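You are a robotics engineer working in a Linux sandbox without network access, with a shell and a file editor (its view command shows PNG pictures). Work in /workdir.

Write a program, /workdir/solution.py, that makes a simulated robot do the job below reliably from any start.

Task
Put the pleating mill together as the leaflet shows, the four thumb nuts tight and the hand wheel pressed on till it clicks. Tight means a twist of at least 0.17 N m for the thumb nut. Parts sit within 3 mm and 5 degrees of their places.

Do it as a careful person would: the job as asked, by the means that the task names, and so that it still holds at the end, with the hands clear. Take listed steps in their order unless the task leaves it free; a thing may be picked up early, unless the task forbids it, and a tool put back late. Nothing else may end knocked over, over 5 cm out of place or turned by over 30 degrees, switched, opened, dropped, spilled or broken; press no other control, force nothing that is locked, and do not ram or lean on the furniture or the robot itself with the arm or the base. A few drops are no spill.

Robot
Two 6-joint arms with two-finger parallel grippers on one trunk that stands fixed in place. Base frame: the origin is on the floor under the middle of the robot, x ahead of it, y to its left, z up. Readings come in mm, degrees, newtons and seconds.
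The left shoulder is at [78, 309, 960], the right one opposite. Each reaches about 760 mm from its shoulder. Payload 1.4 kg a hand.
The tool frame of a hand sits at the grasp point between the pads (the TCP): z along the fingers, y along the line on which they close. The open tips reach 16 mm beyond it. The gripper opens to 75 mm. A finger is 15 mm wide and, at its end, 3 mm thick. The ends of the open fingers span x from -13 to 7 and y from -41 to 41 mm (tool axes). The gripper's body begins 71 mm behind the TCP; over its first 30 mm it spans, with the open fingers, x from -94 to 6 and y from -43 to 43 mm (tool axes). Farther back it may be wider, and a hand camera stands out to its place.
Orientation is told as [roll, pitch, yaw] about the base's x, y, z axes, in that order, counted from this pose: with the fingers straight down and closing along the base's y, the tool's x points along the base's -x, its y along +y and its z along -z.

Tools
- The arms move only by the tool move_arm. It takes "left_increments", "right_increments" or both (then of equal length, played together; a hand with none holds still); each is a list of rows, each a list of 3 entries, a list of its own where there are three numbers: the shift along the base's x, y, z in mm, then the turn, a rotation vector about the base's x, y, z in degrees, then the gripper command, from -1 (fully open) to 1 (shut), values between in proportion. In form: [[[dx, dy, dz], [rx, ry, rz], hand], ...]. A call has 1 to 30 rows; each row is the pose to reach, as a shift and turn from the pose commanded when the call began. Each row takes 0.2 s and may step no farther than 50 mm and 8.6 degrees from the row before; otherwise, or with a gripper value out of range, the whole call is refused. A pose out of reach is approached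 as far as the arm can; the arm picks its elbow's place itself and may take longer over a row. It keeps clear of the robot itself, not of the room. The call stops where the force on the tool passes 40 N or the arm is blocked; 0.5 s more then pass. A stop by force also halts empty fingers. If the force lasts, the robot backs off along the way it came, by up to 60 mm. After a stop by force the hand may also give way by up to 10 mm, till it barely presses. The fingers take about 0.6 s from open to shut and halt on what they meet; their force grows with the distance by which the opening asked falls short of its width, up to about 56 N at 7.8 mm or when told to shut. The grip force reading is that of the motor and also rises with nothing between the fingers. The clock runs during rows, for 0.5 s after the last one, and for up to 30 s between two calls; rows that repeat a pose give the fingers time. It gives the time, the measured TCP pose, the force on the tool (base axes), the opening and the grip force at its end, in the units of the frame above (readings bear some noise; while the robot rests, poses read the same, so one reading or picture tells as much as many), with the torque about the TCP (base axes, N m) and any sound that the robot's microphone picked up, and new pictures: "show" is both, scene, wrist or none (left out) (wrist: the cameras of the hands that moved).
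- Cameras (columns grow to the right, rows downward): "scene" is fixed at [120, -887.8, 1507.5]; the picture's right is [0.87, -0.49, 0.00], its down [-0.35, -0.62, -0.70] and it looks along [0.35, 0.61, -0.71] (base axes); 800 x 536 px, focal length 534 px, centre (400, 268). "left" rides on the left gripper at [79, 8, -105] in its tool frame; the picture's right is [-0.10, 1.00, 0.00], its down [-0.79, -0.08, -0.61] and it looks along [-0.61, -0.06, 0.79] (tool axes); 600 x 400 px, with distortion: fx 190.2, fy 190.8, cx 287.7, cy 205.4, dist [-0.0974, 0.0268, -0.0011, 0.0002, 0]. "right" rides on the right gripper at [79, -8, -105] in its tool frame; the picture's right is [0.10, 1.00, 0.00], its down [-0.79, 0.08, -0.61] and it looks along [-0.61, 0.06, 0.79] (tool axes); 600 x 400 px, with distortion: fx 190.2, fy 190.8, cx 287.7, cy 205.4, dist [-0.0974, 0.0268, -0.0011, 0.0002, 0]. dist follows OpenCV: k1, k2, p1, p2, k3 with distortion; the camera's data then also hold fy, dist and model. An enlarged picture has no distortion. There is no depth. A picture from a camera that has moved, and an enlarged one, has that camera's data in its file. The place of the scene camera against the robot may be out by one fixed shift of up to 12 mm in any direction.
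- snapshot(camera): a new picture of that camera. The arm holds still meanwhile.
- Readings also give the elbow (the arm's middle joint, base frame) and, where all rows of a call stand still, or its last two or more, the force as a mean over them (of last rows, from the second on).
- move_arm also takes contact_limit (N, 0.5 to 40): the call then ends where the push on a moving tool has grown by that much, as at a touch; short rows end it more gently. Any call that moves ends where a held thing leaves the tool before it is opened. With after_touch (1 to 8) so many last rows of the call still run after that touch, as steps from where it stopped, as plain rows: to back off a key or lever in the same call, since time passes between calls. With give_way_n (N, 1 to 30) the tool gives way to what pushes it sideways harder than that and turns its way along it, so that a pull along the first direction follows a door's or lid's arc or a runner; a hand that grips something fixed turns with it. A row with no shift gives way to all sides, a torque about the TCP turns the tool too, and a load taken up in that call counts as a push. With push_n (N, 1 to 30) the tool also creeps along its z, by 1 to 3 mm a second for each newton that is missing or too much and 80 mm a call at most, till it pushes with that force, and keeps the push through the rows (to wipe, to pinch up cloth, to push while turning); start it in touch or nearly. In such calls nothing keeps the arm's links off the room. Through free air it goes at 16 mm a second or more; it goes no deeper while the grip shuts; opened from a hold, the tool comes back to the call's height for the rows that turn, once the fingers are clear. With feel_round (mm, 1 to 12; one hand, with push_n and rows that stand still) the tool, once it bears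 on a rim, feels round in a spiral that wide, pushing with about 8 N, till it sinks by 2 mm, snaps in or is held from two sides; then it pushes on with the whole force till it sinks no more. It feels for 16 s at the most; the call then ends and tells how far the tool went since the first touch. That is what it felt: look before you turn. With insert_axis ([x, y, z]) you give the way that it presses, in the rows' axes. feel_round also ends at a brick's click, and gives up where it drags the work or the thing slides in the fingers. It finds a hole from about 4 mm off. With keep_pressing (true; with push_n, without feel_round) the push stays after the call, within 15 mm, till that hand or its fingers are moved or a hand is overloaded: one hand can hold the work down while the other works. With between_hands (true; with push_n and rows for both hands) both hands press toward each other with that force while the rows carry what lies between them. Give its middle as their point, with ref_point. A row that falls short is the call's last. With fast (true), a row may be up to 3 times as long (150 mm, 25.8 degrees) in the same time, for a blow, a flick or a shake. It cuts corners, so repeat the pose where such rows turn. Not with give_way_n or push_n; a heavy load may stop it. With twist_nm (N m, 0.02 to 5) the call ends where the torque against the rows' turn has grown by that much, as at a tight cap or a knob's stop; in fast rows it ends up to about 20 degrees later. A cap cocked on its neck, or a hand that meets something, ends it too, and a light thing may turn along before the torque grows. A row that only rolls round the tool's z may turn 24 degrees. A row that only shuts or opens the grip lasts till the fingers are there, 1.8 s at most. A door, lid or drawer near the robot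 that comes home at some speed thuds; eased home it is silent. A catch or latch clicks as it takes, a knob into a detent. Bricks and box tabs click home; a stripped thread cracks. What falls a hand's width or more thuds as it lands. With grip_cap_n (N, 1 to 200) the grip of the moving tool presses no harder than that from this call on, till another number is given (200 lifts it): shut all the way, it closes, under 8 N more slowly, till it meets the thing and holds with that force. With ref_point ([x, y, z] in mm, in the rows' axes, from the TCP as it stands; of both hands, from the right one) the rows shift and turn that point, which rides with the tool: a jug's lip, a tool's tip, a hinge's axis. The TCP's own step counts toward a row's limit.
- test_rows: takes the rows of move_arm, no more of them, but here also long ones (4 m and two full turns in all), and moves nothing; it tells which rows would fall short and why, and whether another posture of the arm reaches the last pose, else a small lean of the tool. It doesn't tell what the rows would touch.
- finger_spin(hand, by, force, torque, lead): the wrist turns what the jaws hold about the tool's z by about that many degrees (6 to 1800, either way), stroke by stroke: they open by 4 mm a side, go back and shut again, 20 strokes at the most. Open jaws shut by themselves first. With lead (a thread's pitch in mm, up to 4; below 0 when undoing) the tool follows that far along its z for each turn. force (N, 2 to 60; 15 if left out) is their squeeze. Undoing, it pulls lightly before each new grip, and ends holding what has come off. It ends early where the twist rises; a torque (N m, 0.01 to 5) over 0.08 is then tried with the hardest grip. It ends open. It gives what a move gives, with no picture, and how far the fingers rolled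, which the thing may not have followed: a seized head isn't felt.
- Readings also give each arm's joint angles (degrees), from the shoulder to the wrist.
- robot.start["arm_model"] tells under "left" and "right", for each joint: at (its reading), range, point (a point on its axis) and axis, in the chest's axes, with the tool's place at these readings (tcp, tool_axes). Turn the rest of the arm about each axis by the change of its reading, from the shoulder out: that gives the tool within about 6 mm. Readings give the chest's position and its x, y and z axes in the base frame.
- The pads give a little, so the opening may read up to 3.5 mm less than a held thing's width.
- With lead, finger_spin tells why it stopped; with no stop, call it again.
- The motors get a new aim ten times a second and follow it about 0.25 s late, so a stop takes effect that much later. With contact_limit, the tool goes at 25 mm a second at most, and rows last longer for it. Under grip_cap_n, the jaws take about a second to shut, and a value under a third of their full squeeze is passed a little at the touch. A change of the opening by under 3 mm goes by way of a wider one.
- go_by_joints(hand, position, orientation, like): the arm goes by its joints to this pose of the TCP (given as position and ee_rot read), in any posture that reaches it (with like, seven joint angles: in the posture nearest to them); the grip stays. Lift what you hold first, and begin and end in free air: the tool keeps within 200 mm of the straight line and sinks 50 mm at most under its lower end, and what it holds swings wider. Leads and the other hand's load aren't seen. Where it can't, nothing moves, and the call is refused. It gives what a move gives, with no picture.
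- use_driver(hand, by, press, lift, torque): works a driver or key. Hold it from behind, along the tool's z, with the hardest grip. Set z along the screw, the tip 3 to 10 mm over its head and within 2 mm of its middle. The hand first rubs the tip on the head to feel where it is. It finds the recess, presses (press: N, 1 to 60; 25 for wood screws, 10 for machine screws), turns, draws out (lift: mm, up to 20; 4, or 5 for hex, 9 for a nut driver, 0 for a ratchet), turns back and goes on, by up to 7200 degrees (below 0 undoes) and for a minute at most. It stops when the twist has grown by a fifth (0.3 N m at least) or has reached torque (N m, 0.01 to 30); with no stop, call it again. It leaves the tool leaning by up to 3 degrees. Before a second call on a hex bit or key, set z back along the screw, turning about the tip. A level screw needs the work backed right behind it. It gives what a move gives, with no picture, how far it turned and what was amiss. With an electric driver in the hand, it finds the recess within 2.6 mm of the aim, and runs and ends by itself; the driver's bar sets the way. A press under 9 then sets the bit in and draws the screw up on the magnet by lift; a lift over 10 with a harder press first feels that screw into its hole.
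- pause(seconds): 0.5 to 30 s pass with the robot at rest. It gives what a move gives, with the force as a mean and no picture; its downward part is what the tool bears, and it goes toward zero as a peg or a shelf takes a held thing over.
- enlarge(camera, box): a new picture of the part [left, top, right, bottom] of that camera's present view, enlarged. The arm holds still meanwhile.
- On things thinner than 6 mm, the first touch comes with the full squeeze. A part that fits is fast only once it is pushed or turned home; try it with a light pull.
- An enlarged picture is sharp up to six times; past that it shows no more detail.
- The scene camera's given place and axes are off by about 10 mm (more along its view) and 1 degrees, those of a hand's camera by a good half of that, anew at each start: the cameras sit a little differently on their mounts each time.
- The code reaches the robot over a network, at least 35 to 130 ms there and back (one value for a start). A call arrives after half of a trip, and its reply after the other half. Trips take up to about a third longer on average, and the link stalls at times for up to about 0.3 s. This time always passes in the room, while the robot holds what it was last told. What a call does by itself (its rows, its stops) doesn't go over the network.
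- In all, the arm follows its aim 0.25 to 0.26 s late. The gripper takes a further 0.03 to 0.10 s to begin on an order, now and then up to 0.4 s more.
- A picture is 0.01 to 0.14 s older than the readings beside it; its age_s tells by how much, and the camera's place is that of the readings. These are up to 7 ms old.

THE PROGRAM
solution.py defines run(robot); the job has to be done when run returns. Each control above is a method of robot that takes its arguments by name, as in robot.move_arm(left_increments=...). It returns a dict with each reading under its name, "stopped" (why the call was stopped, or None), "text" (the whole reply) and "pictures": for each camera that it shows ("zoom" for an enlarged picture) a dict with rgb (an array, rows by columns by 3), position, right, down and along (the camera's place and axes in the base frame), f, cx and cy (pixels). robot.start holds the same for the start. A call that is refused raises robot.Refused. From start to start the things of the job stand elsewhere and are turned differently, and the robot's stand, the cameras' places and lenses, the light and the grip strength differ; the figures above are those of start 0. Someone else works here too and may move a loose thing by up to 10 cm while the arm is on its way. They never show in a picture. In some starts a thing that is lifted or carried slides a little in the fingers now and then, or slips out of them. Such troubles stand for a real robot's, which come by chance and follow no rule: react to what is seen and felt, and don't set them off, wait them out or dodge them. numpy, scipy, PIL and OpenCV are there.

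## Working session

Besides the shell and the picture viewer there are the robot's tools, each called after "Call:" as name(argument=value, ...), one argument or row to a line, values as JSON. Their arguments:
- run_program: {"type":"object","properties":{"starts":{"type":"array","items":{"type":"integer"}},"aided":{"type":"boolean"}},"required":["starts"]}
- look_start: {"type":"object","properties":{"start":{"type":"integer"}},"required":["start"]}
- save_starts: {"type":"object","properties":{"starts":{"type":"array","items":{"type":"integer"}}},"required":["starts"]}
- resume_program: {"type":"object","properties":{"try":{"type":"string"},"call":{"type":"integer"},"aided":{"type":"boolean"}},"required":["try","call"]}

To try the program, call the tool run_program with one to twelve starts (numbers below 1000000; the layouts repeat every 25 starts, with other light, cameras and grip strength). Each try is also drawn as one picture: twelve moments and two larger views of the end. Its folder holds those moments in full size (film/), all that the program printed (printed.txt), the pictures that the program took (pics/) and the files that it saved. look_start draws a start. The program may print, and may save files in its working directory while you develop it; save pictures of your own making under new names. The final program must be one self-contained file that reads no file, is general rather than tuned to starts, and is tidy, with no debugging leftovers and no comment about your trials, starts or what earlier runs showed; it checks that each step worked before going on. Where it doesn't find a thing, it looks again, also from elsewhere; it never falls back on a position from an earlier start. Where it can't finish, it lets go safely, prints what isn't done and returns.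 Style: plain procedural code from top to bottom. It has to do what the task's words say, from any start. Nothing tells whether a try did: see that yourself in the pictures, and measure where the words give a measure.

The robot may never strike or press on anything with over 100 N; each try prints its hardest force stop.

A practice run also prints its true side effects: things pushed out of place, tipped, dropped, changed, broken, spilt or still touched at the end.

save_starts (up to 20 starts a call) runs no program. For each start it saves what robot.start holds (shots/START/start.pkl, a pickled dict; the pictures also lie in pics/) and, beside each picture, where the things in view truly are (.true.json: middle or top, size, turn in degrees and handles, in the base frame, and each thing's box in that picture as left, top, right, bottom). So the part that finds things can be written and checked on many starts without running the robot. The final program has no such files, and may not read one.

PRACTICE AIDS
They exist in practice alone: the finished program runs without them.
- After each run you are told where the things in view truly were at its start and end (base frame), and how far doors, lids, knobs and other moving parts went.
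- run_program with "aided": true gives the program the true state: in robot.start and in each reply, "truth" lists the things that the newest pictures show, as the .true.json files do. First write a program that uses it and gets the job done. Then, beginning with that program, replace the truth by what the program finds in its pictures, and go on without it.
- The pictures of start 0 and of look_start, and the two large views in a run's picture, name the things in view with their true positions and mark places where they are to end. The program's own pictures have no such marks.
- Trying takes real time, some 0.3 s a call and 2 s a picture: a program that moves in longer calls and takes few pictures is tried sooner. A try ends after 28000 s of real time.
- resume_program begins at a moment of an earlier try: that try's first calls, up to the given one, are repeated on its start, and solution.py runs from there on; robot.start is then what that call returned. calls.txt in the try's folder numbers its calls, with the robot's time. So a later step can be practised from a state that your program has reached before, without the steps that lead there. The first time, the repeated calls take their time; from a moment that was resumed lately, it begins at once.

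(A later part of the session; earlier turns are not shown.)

View /workdir/pics/m.png

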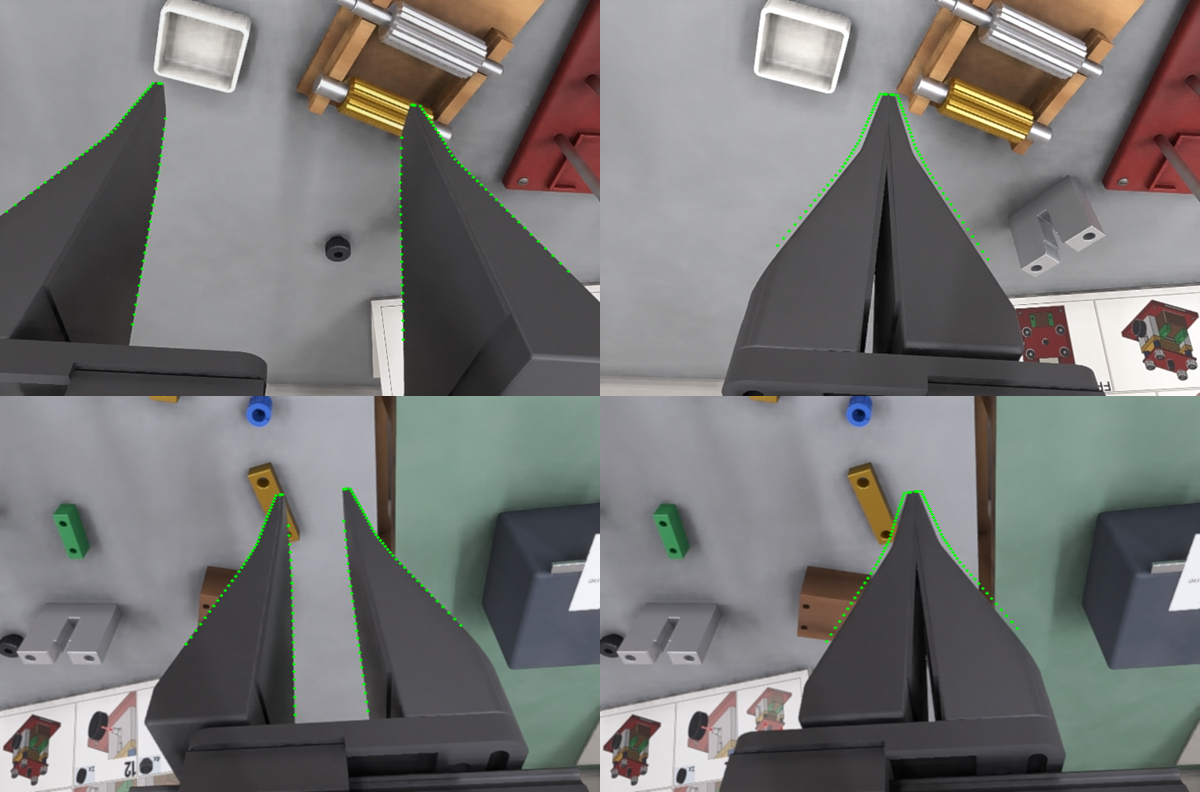

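```bash
cd /workdir; ls -la . src dev runs; cat src/a_math.py src/c_shapes.py
```

```text
.:
total 48
drwxr-xr-x  8 agent agent 4096 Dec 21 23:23 .
drwxr-xr-x 22 root  root  4096 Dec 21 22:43 ..
drwxr-xr-x  2 agent agent 4096 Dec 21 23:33 dev
-rw-r--r--  1 agent agent  570 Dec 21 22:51 ls_truth.py
drwxr-xr-x  2 agent agent 4096 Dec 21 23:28 pics
drwxr-xr-x  6 agent agent 4096 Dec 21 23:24 runs
drwxr-xr-x 14 agent agent 4096 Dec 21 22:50 shots
-rw-r--r--  1 agent agent 7169 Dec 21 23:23 solution.py
drwxr-xr-x  2 agent agent 4096 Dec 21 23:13 src
drwxr-xr-x  3 agent agent 4096 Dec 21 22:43 start0

dev:
total 84
drwxr-xr-x 2 agent agent  4096 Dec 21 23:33 .
drwxr-xr-x 8 agent agent  4096 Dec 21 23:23 ..
-rw-r--r-- 1 agent agent   985 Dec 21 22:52 base0.py
-rw-r--r-- 1 agent agent 10993 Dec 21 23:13 basefit.pkl
-rw-r--r-- 1 agent agent  9722 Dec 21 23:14 basefit2.pkl
-rw-r--r-- 1 agent agent  2914 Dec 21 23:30 dv.py
-rw-r--r-- 1 agent agent  2217 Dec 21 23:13 fitbase.py
-rw-r--r-- 1 agent agent   364 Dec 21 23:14 geo1.py
-rw-r--r-- 1 agent agent  5209 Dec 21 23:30 geo2.py
-rw-r--r-- 1 agent agent  2753 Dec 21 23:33 geo3.py
-rw-r--r-- 1 agent agent   816 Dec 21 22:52 kin0.py
-rw-r--r-- 1 agent agent  2095 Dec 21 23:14 kinfit.py
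-rw-r--r-- 1 agent agent  1896 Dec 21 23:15 kinfit2.py
-rw-r--r-- 1 agent agent  3470 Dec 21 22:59 lib0.py
-rw-r--r-- 1 agent agent  1629 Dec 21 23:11 meas0.py
-rw-r--r-- 1 agent agent   533 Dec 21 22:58 mont.py

runs:
total 24
drwxr-xr-x 6 agent agent 4096 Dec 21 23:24 .
drwxr-xr-x 8 agent agent 4096 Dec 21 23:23 ..
drwxr-xr-x 4 agent agent 4096 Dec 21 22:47 001_start0
drwxr-xr-x 4 agent agent 4096 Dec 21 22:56 003_start0
drwxr-xr-x 4 agent agent 4096 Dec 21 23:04 004_start0
drwxr-xr-x 4 agent agent 4096 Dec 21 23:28 005_start0

src:
total 28
drwxr-xr-x 2 agent agent 4096 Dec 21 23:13 .
drwxr-xr-x 8 agent agent 4096 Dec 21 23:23 ..
-rw-r--r-- 1 agent agent 1680 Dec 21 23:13 a_math.py
-rw-r--r-- 1 agent agent 2444 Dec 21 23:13 c_shapes.py
-rw-r--r-- 1 agent agent 8416 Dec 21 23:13 d_vision.py
import numpy as np
import cv2
from scipy.optimize import least_squares
from scipy.spatial import ConvexHull
from scipy.spatial.transform import Rotation


# ---------------------------------------------------------------- poses (4 x 4, mm and degrees)

def turn(vector):
    return cv2.Rodrigues(np.radians(np.asarray(vector, float)))[0]


def turn_of(R):
    return np.degrees(Rotation.from_matrix(R[:3, :3]).as_rotvec())


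def rx(angle):
    return turn([angle, 0, 0])


def ry(angle):
    return turn([0, angle, 0])


def rz(angle):
    return turn([0, 0, angle])


def pose(p=(0, 0, 0), R=None):
    T = np.eye(4)
    T[:3, 3] = p
    if R is not None:
        T[:3, :3] = R
    return T


def inv(T):
    return pose(-T[:3, :3].T @ T[:3, 3], T[:3, :3].T)


def apply(T, points):
    return np.asarray(points, float) @ T[:3, :3].T + T[:3, 3]


def shifted(T, d):
    return pose(T[:3, 3] + d, T[:3, :3])


def nudged(T, x):
    """T shifted by x[:3] and turned by x[3:], both in its own axes."""
    return T @ pose(x[:3], turn(x[3:]))


def offset(A, B):
    """The nudge that takes A to B."""
    D = inv(A) @ B
    return np.r_[D[:3, 3], turn_of(D)]


def norm(v):
    return np.linalg.norm(v, axis=-1)


def unit(v):
    return v / np.maximum(norm(v), 1e-9)[..., None]


def wrap(angle, period=360):
    return (angle + period / 2) % period - period / 2


def yaw_of(T):
    return np.degrees(np.arctan2(T[1, 0] - T[0, 1], T[0, 0] + T[1, 1]))


def lean_of(T):
    return np.degrees(np.arccos(np.clip(T[2, 2], -1, 1)))


def box_corners(low, high):
    return np.array([[x, y, z] for x in (low[0], high[0]) for y in (low[1], high[1]) for z in (low[2], high[2])], float)


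# ---------------------------------------------------------------- shapes
# A shape has edge samples (point, tangent, radius: a radius other than 0 stands for the outline of a
# cylinder round that point) and convex solids, which hide edges and which the hand must keep clear of.

def new_shape():
    return {'edges': np.zeros((0, 7)), 'solids': [], 'corners': np.zeros((0, 3))}


def add_line(shape, a, b, radius=0.0, gap=3.0):
    a, b = np.array(a, float), np.array(b, float)
    n = max(1, int(round(norm(b - a) / gap)))
    points = a + (b - a) * ((np.arange(n) + 0.5) / n)[:, None]
    for r in {radius, -radius}:
        rows = np.c_[points, np.tile(unit(b - a), (n, 1)), np.full(n, r)]
        shape['edges'] = np.vstack([shape['edges'], rows])


def ring(centre, radius, n, axis=2):
    a = (np.arange(n) + 0.5) * 2 * np.pi / n
    return np.array(centre, float) + radius * np.roll(np.c_[np.cos(a), np.sin(a), 0 * a], axis - 2, 1)


def add_circle(shape, centre, radius, axis=2, gap=2.2):
    n = max(8, int(round(2 * np.pi * radius / gap)))
    points = ring(centre, radius, n, axis)
    tangents = np.cross(np.eye(3)[axis], points - centre) / radius
    shape['edges'] = np.vstack([shape['edges'], np.c_[points, tangents, np.zeros(n)]])


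def add_solid(shape, points):
    hull = ConvexHull(points)
    shape['solids'].append(np.unique(np.round(hull.equations, 5), axis=0))
    shape['corners'] = np.vstack([shape['corners'], np.asarray(points)[hull.vertices]])


def add_loop(shape, points, radius=0.0, gap=3.0):
    for a, b in zip(points, np.roll(points, -1, 0)):
        add_line(shape, a, b, radius, gap)


def rectangle(x0, x1, y0, y1, z):
    return np.array([[x0, y0, z], [x1, y0, z], [x1, y1, z], [x0, y1, z]], float)


def add_box(shape, low, high, gap=3.0):
    bottom, top = (rectangle(low[0], high[0], low[1], high[1], z) for z in (low[2], high[2]))
    add_loop(shape, bottom, gap=gap)
    add_loop(shape, top, gap=gap)
    for a, b in zip(bottom, top):
        add_line(shape, a, b, gap=gap)
    add_solid(shape, box_corners(low, high))


def add_rod(shape, start, length, radius, axis=2, ends=(0, 1), gap=3.0):
    start = np.array(start, float)
    tips = [start, start + length * np.eye(3)[axis]]
    add_line(shape, tips[0], tips[1], radius, gap)
    for k in ends:
        add_circle(shape, tips[k], radius, axis)
    add_solid(shape, np.vstack([ring(p, radius, 8 if radius < 6 else 14, axis) for p in tips]))
```

```bash
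cd /workdir; cat src/d_vision.py; cat dev/dv.py dev/lib0.py
```

```text
# ---------------------------------------------------------------- fitting shapes to pictures
# A view is a picture without distortion: rgb, tone (what edges are sought in), T (camera pose), f, cx, cy.

def make_view(rgb, T, f, cx, cy):
    tone = cv2.GaussianBlur(np.sqrt(rgb.astype(np.float32) + 12) * 16, (0, 0), 0.7)
    return {'rgb': rgb, 'tone': tone, 'T': T, 'f': f, 'cx': cx, 'cy': cy}


def project(view, points):
    c = apply(inv(view['T']), points)
    return c[..., :2] / np.maximum(c[..., 2:], 1) * view['f'] + [view['cx'] - 0.5, view['cy'] - 0.5]


def rays(view, pixels):
    xy = (np.asarray(pixels, float) - [view['cx'] - 0.5, view['cy'] - 0.5]) / view['f']
    return np.concatenate([xy, np.ones_like(xy[..., :1])], -1) @ view['T'][:3, :3].T


def on_plane(view, pixels, height):
    d, eye = rays(view, pixels), view['T'][:3, 3]
    return eye + d * ((height - eye[2]) / np.minimum(d[..., 2:], -1e-3))


def in_picture(view, pixels, margin=3):
    height, width = view['rgb'].shape[:2]
    return np.all((pixels > margin) & (pixels < [width - 1 - margin, height - 1 - margin]), -1)


def sample(image, pixels):
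    pixels = np.ascontiguousarray(pixels, np.float32)
    return cv2.remap(image, pixels, None, cv2.INTER_LINEAR, borderMode=cv2.BORDER_REPLICATE)


def hidden(eye, points, things, grow=-0.35):
    """Which points a solid of things, a list of (shape, pose), hides from the eye."""
    result = np.zeros(len(points), bool)
    for shape, T in things:
        back = inv(T)
        start, path = apply(back, eye), (points - eye) @ T[:3, :3]
        middle = shape['corners'].mean(0)
        along = np.clip(path @ (middle - start) / norm(path) ** 2, 0, 1)
        near = np.flatnonzero(norm(start + path * along[:, None] - middle) < norm(shape['corners'] - middle).max() + 3)
        for planes in shape['solids'] if len(near) else ():
            depth = planes[:, :3] @ start + planes[:, 3] - grow
            rate = path[near] @ planes[:, :3].T
            cross = -depth / np.where(np.abs(rate) < 1e-9, 1e-9, rate)
            enter = np.where(rate < -1e-9, cross, 0).max(1)
            leave = np.where(rate >= -1e-9, cross, 1).min(1)
            result[near] |= np.maximum(enter, 0) < np.minimum(leave, 1)
    return result


def outline(view, edges, T):
    """The edge samples in space as this view sees them, their pixels and the picture's normals there."""
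    points, tangents, radius = apply(T, edges[:, :3]), edges[:, 3:6] @ T[:3, :3].T, edges[:, 6:7]
    to_eye = view['T'][:3, 3] - points
    to_eye -= tangents * np.sum(to_eye * tangents, 1, keepdims=True)
    share = np.clip(np.abs(radius) / np.maximum(norm(to_eye), 1e-6)[:, None], 0, 1)
    to_eye = unit(to_eye)
    points = points + radius * np.sqrt(1 - share ** 2) * np.cross(tangents, to_eye) + np.abs(radius) * share * to_eye
    pixels = project(view, points)
    along = unit(project(view, points + 0.2 * tangents) - pixels)
    return points, pixels, np.c_[-along[:, 1], along[:, 0]]


def seen_edges(view, shape, T, others=()):
    points, pixels, _ = outline(view, shape['edges'], T)
    eye = view['T'][:3, 3]
    keep = np.flatnonzero(in_picture(view, pixels) & ((points - eye) @ view['T'][:3, 2] > 15))
    keep = keep[~hidden(eye, points[keep], [(shape, T)] + list(others))]
    if 'hand' in view:
        keep = keep[~hidden(eye, points[keep], view['hand'], 0.6)]
    return keep


def edge_profiles(view, pixels, normals, reach):
    """Edge strength across each sample, in steps of half a pixel."""
    steps = np.arange(-reach - 1, reach + 1.01, 0.5)
    grid = pixels[:, None] + steps[None, :, None] * normals[:, None]
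    side = np.c_[normals[:, 1], -normals[:, 0]][:, None] * 1.2
    tone = (sample(view['tone'], grid - side) + sample(view['tone'], grid) + sample(view['tone'], grid + side)) / 3
    return steps[1:-1], norm(tone[:, 2:] - tone[:, :-2])


def find_edges(view, pixels, normals, reach):
    """How far along its normal the likeliest edge lies from each sample, and how sure that is."""
    steps, g = edge_profiles(view, pixels, normals, np.ceil(reach))
    inner = g[:, 1:-1]
    peaks = (inner >= g[:, :-2]) & (inner > g[:, 2:])
    merit = peaks * inner / (inner + 25) * np.exp(-(steps[1:-1] / (0.8 * reach)) ** 2)
    k, rows = merit.argmax(1) + 1, np.arange(len(g))
    before, top, after = g[rows, k - 1], g[rows, k], g[rows, k + 1]
    fine = np.clip(0.5 * (before - after) / np.minimum(before - 2 * top + after, -1e-6), -0.5, 0.5)
    return steps[k] + 0.5 * fine, (merit.max(1) > 0) * top ** 2 / (top ** 2 + 64)


def pixel_rates(view, points, normals, T):
    """Pixels along the normal for each mm and degree by which the pose T is nudged."""
    c = apply(inv(view['T']), points)
    by_point = np.c_[normals, -np.sum(normals * c[:, :2], 1) / c[:, 2]] * (view['f'] / c[:, 2:])
    by_point = by_point @ view['T'][:3, :3].T @ T[:3, :3]
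    return np.c_[by_point, np.radians(np.cross(apply(inv(T), points), by_point))]


def fit_shape(views, shape, T, spread, others=(), reaches=(8, 6, 4, 3, 2, 2, 2), prior=None):
    """The pose that lays the shape's edges on the pictures' edges; it is expected within spread of prior.

    Gives the pose, the share of the visible samples that lie on an edge, and their number."""
    prior = T if prior is None else prior
    stiffness = np.diag(1 / np.square(spread)) if np.ndim(spread) == 1 else spread
    share, count = 0.0, 0
    for k, reach in enumerate(reaches):
        if k % 3 == 0:
            edges = [shape['edges'][seen_edges(view, shape, T, others)] for view in views]
        rates, gaps, sure = [], [], []
        for view, part in zip(views, edges):
            if len(part):
                points, pixels, normals = outline(view, part, T)
                gap, weight = find_edges(view, pixels, normals, reach)
                rates.append(pixel_rates(view, points, normals, T))
                gaps.append(gap)
                sure.append(weight)
        if not rates:
            return T, 0.0, 0
        rates, gaps, sure = np.vstack(rates), np.concatenate(gaps), np.concatenate(sure)
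        step, pull = np.zeros(6), offset(T, prior)
        for scale in (0.6, 0.4, 0.3, 0.25):
            weight = 0.6 * sure / (1 + ((gaps - rates @ step) / (scale * reach)) ** 2) ** 2
            step = np.linalg.solve(rates.T @ (rates * weight[:, None]) + stiffness, rates.T @ (weight * gaps) + stiffness @ pull)
        T = nudged(T, step)
        share, count = np.mean(sure * np.exp(-(gaps - rates @ step) ** 2 / 1.5)), len(gaps)
    return T, share, count


def edge_strength(view):
    """For each pixel, how surely an edge of each of 8 directions passes there."""
    if 'strength' not in view:
        gx, gy = (cv2.Sobel(view['tone'], cv2.CV_32F, *d, scale=0.125) for d in ((1, 0), (0, 1)))
        a, b, c = (gx * gx).sum(2), (gx * gy).sum(2), (gy * gy).sum(2)
        size, angle = a + c, 0.5 * np.arctan2(2 * b, a - c)
        around = cv2.blur(size / (size + 50), (15, 15))
        layers = [size / (size + 50) * np.cos(angle - k * np.pi / 8) ** 8 - 0.3 * around for k in range(8)]
        view['strength'] = {0: np.array(layers, np.float32)}
    return view['strength']


def match_poses(view, shape, T, moves, others=(), slack=1, limit=140):
    """How well the shape's edges match if T is shifted by each of moves (base axes)."""
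    strength = edge_strength(view)
    if slack not in strength:
        disc = cv2.getStructuringElement(cv2.MORPH_ELLIPSE, (2 * slack + 1,) * 2)
        strength[slack] = np.array([cv2.blur(cv2.dilate(layer, disc), (slack + 1 | 1,) * 2) for layer in strength[0]])
    edges = shape['edges'][seen_edges(view, shape, T, others)]
    if len(edges) < 8:
        return np.zeros(len(moves))
    edges = edges[np.linspace(0, len(edges) - 1, min(limit, len(edges))).astype(int)]
    points, _, normals = outline(view, edges, T)
    layer = np.round(np.arctan2(normals[:, 1], normals[:, 0]) * 8 / np.pi).astype(int) % 8
    pixels = project(view, points[None] + moves[:, None])
    inside = in_picture(view, pixels, 0)
    u, v = np.where(inside[..., None], np.round(pixels), 0).astype(int).transpose(2, 0, 1)
    return (strength[slack][layer, v, u] * inside).mean(1)


def grid(*ranges):
    return np.stack(np.meshgrid(*ranges, indexing='ij'), -1).reshape(-1, len(ranges))


def span(half, step):
    n = int(np.ceil(half / step))
    return np.arange(-n, n + 1) * float(step)


import sys, pickle, glob, time
import numpy as np
np.set_printoptions(precision=2,suppress=True,linewidth=200)
for f in sorted(glob.glob('/workdir/src/[a-y]_*.py')): exec(compile(open(f).read(),f,'exec'))
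from PIL import Image
def picview(p,T=None):
    if T is None:
        R=np.c_[p['right'],p['down'],p['along']]; u,_,v=np.linalg.svd(R); T=pose(p['position'],u@v)
    return make_view(p['rgb'],T,p['f'],p['cx'],p['cy'])
def draw(view,items,others=(),sc=2,img=None):
    if img is None: img=cv2.resize(view['rgb'],None,fx=sc,fy=sc,interpolation=cv2.INTER_CUBIC)
    for i,(sh,T) in enumerate(items):
        k=seen_edges(view,sh,T,list(others)+[it for j,it in enumerate(items) if j!=i])
        if not len(k): continue
        _,px,_=outline(view,sh['edges'][k],T)
        for u in (px+.5)*sc-.5: cv2.circle(img,(int(u[0]*16),int(u[1]*16)),14,[(0,255,0),(255,255,0),(0,255,255),(255,0,255)][i%4],-1,cv2.LINE_AA,4)
    return img
def crop(img,view,sh,T,sc=2,m=15):
    u=(project(view,apply(T,sh['corners']))+.5)*sc
    a=np.maximum(u.min(0)-m,0).astype(int); b=(u.max(0)+m).astype(int); return img[a[1]:max(b[1],a[1]+2),a[0]:max(b[0],a[0]+2)]
def save(ims,cols=2,out='/workdir/pics/m.png',W=None):
    ims=[m for m in ims if m.size]
    if W: ims=[cv2.resize(m,None,fx=min(W[0]/m.shape[1],W[1]/m.shape[0]),fy=min(W[0]/m.shape[1],W[1]/m.shape[0]),interpolation=cv2.INTER_AREA) for m in ims]
    w=max(m.shape[1] for m in ims);h=max(m.shape[0] for m in ims)
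    O=np.zeros((h*((len(ims)+cols-1)//cols),w*cols,3),'u1')
    for i,m in enumerate(ims): O[i//cols*h:i//cols*h+m.shape[0],i%cols*w:i%cols*w+m.shape[1]]=m
    Image.fromarray(O).save(out)
def fit_geo(build,G,names,obs,iters=5,reach=(4,3,2.5,2,2),spread=(20,20,20,10,10,10),verbose=True):
    """obs: list of [view,T,others]"""
    G=dict(G)
    for it in range(iters):
        rc=reach[min(it,len(reach)-1)]
        sh=build(G); dsh=[build({**G,n:G[n]+1e-3}) for n in names]
        A=np.eye(len(names))*1.0; b=np.zeros(len(names)); ss=[]
        for o in obs:
            v,T,others=o
            T,s,n=fit_shape([v],sh,T,np.array(spread,float),others,reaches=(rc,rc,rc)); o[1]=T; ss.append(s)
            k=seen_edges(v,sh,T,others)
            if len(k)<10: continue
            P,px,nr=outline(v,sh['edges'][k],T); gap,w=find_edges(v,px,nr,rc); w=w/(1+(gap/(.35*rc))**2)**2
            J=pixel_rates(v,P,nr,T)
            D=np.array([np.sum((outline(v,d['edges'][k],T)[1]-px)*nr,1)/1e-3 if len(d['edges'])==len(sh['edges']) else 0*gap for d in dsh]).T
            H=J.T@(J*w[:,None])+np.diag(1/np.square(spread)); Pm=lambda X: X-J@np.linalg.solve(H,J.T@(X*(w[:,None] if X.ndim>1 else w)))
            D2=Pm(D); A+=D2.T@(D2*w[:,None]); b+=D2.T@(w*gap)
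        d=np.linalg.solve(A,b)*1.3
        for n,x in zip(names,d): G[n]+=x
        if verbose and (it==iters-1): print('share %.3f'%np.mean(ss),{n:round(float(G[n]),2) for n in names})
    return G
import pickle, time, numpy as np
from scipy.spatial.transform import Rotation as Rot
np.set_printoptions(precision=2,suppress=True,linewidth=200)
DOWN=np.diag([-1.,1,-1])
def rv(v): return Rot.from_rotvec(np.radians(v)).as_matrix()
def torv(R): return np.degrees(Rot.from_matrix(R).as_rotvec())
def ee(r,h): return np.array(r[h+'_position'],float), Rot.from_euler('xyz',r[h+'_ee_rot'],degrees=True).as_matrix()@DOWN
def tool(yaw,tilt,roll=0): return rv([0,0,yaw])@rv([0,-tilt,0])@rv([roll,0,0])@DOWN
C={}
def init(robot):
    for h in ('left','right'):
        p,R=ee(robot.start,h); C[h]=[p,R,-1.]
def go(robot,h,p,R,g=None,step=40,hold=0,**kw):
    p=np.array(p,float); p0,R0,g0=C[h]; g=g0 if g is None else g
    d=p-p0; w=torv(R@R0.T)
    n=max(1,int(np.ceil(max(np.linalg.norm(d)/step,np.linalg.norm(w)/8))))
    rows=[[list(d*(i+1)/n),list(w*(i+1)/n),g] for i in range(n)]
    rows+=[rows[-1]]*hold
    t=time.time()
    r=robot.move_arm(**{h+'_increments':rows},**kw)
    r['wall']=time.time()-t
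    C[h]=[p,R,g]
    return r
def rep(r,h,tag=''):
    p,R=ee(r,h)
    print(tag,'t',r['t'],'wall %.2f'%r.get('wall',0),'p',p,'err',p-C[h][0],'rerr',torv(R@C[h][1].T),'F',r[h+'_force'],'T',r[h+'_wrist_torque'],'g',r[h+'_grip_width'],r[h+'_grasp_force'],r['stopped'])
SIDE={'left':1,'right':-1}
LIM=np.array([[-148,173],[-88,118],[2,175],[-88,88],[2,178],[-118,118.]])
def Rx(a): a=np.radians(a); c,s=np.cos(a),np.sin(a); return np.array([[1,0,0],[0,c,-s],[0,s,c]])
def Ry(a): a=np.radians(a); c,s=np.cos(a),np.sin(a); return np.array([[c,0,s],[0,1,0],[-s,0,c]])
def Rz(a): a=np.radians(a); c,s=np.cos(a),np.sin(a); return np.array([[c,-s,0],[s,c,0],[0,0,1]])
def fk(h,q):
    s=SIDE[h]; R=Rz(-s*q[0]); p=np.array([60,300.*s,960])+R@[20,0,0]
    R=R@Ry(q[1]); p=p+R@[0,0,264]
    R=R@Ry(q[2]-90); p=p+R@[245,0,60]
    R=R@Ry(q[3]-90); p=p+R@[0,0,-74]
    R=R@Rx(s*(q[4]-90))@Rz(s*q[5])@DOWN
    return p+R@[44,0,166.3],R
def ik(h,p,R):
    s=SIDE[h]; w=np.asarray(p)-R@[44,0,166.3]-[60,300*s,960]
    a=np.degrees(np.arctan2(w[1],w[0])); M=Rz(-a)@R@DOWN
    b=np.degrees(np.arctan2(M[0,2],M[2,2])); c=np.degrees(np.arcsin(-M[1,2])); d=np.degrees(np.arctan2(M[1,0],M[1,1]))
    v=Rz(-a)@w-[20,0,0]+Ry(b)@[0,0,74]
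    L=np.hypot(v[0],v[2]); l2=np.hypot(245,60)
    e=np.degrees(np.arccos(np.clip((L*L-264**2-l2**2)/(2*264*l2),-1,1)))
    q2=np.degrees(np.arctan2(v[0],v[2])-np.arctan2(l2*np.sin(np.radians(e)),264+l2*np.cos(np.radians(e))))
    q3=e+np.degrees(np.arctan2(60,245))
    q=np.array([-s*a,q2,q3,b-q2-q3+180,90+s*c,s*d])
    return q,264+l2-L,min((q-LIM[:,0]).min(),(LIM[:,1]-q)[[0,1,2,3,4,5]].min())
def joints(r,h): return np.array(r[h+'_joint angles'])[[0,1,3,4,5,6]]
def wide_px(c,P):
    d=np.atleast_2d(P)-c['position']; z=np.maximum(d@c['along'],5); x=d@c['right']/z; y=d@c['down']/z
    if 'dist' in c:
        r2=np.minimum(x*x+y*y,4); k=1+c['dist'][0]*r2+c['dist'][1]*r2*r2; x=x*k;y=y*k
    return np.c_[c['cx']+c['f']*x,c['cy']+c.get('fy',c['f'])*y]
def handcam(robot,r,h):
    p,R=ee(r,h); s=SIDE[h]; c=dict(robot.start['pictures'][h])
    c.update(position=p+R@[79,8*s,-105],right=R@[-.1*s,.995,0],down=R@[-.79,-.08*s,-.61],along=R@[-.61,-.06*s,.79]); return c
def box_of(c,P,m=8):
    u=wide_px(c,P); H,W=c['rgb'].shape[:2]
    a=np.maximum(u.min(0)-m,0); b=np.minimum(u.max(0)+m,[W,H]); return [int(a[0]),int(a[1]),int(b[0]),int(b[1])]
def cube(c,s): return np.array(c)+np.array([[i,j,k] for i in(-.5,.5) for j in(-.5,.5) for k in(-.5,.5)])*s
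```

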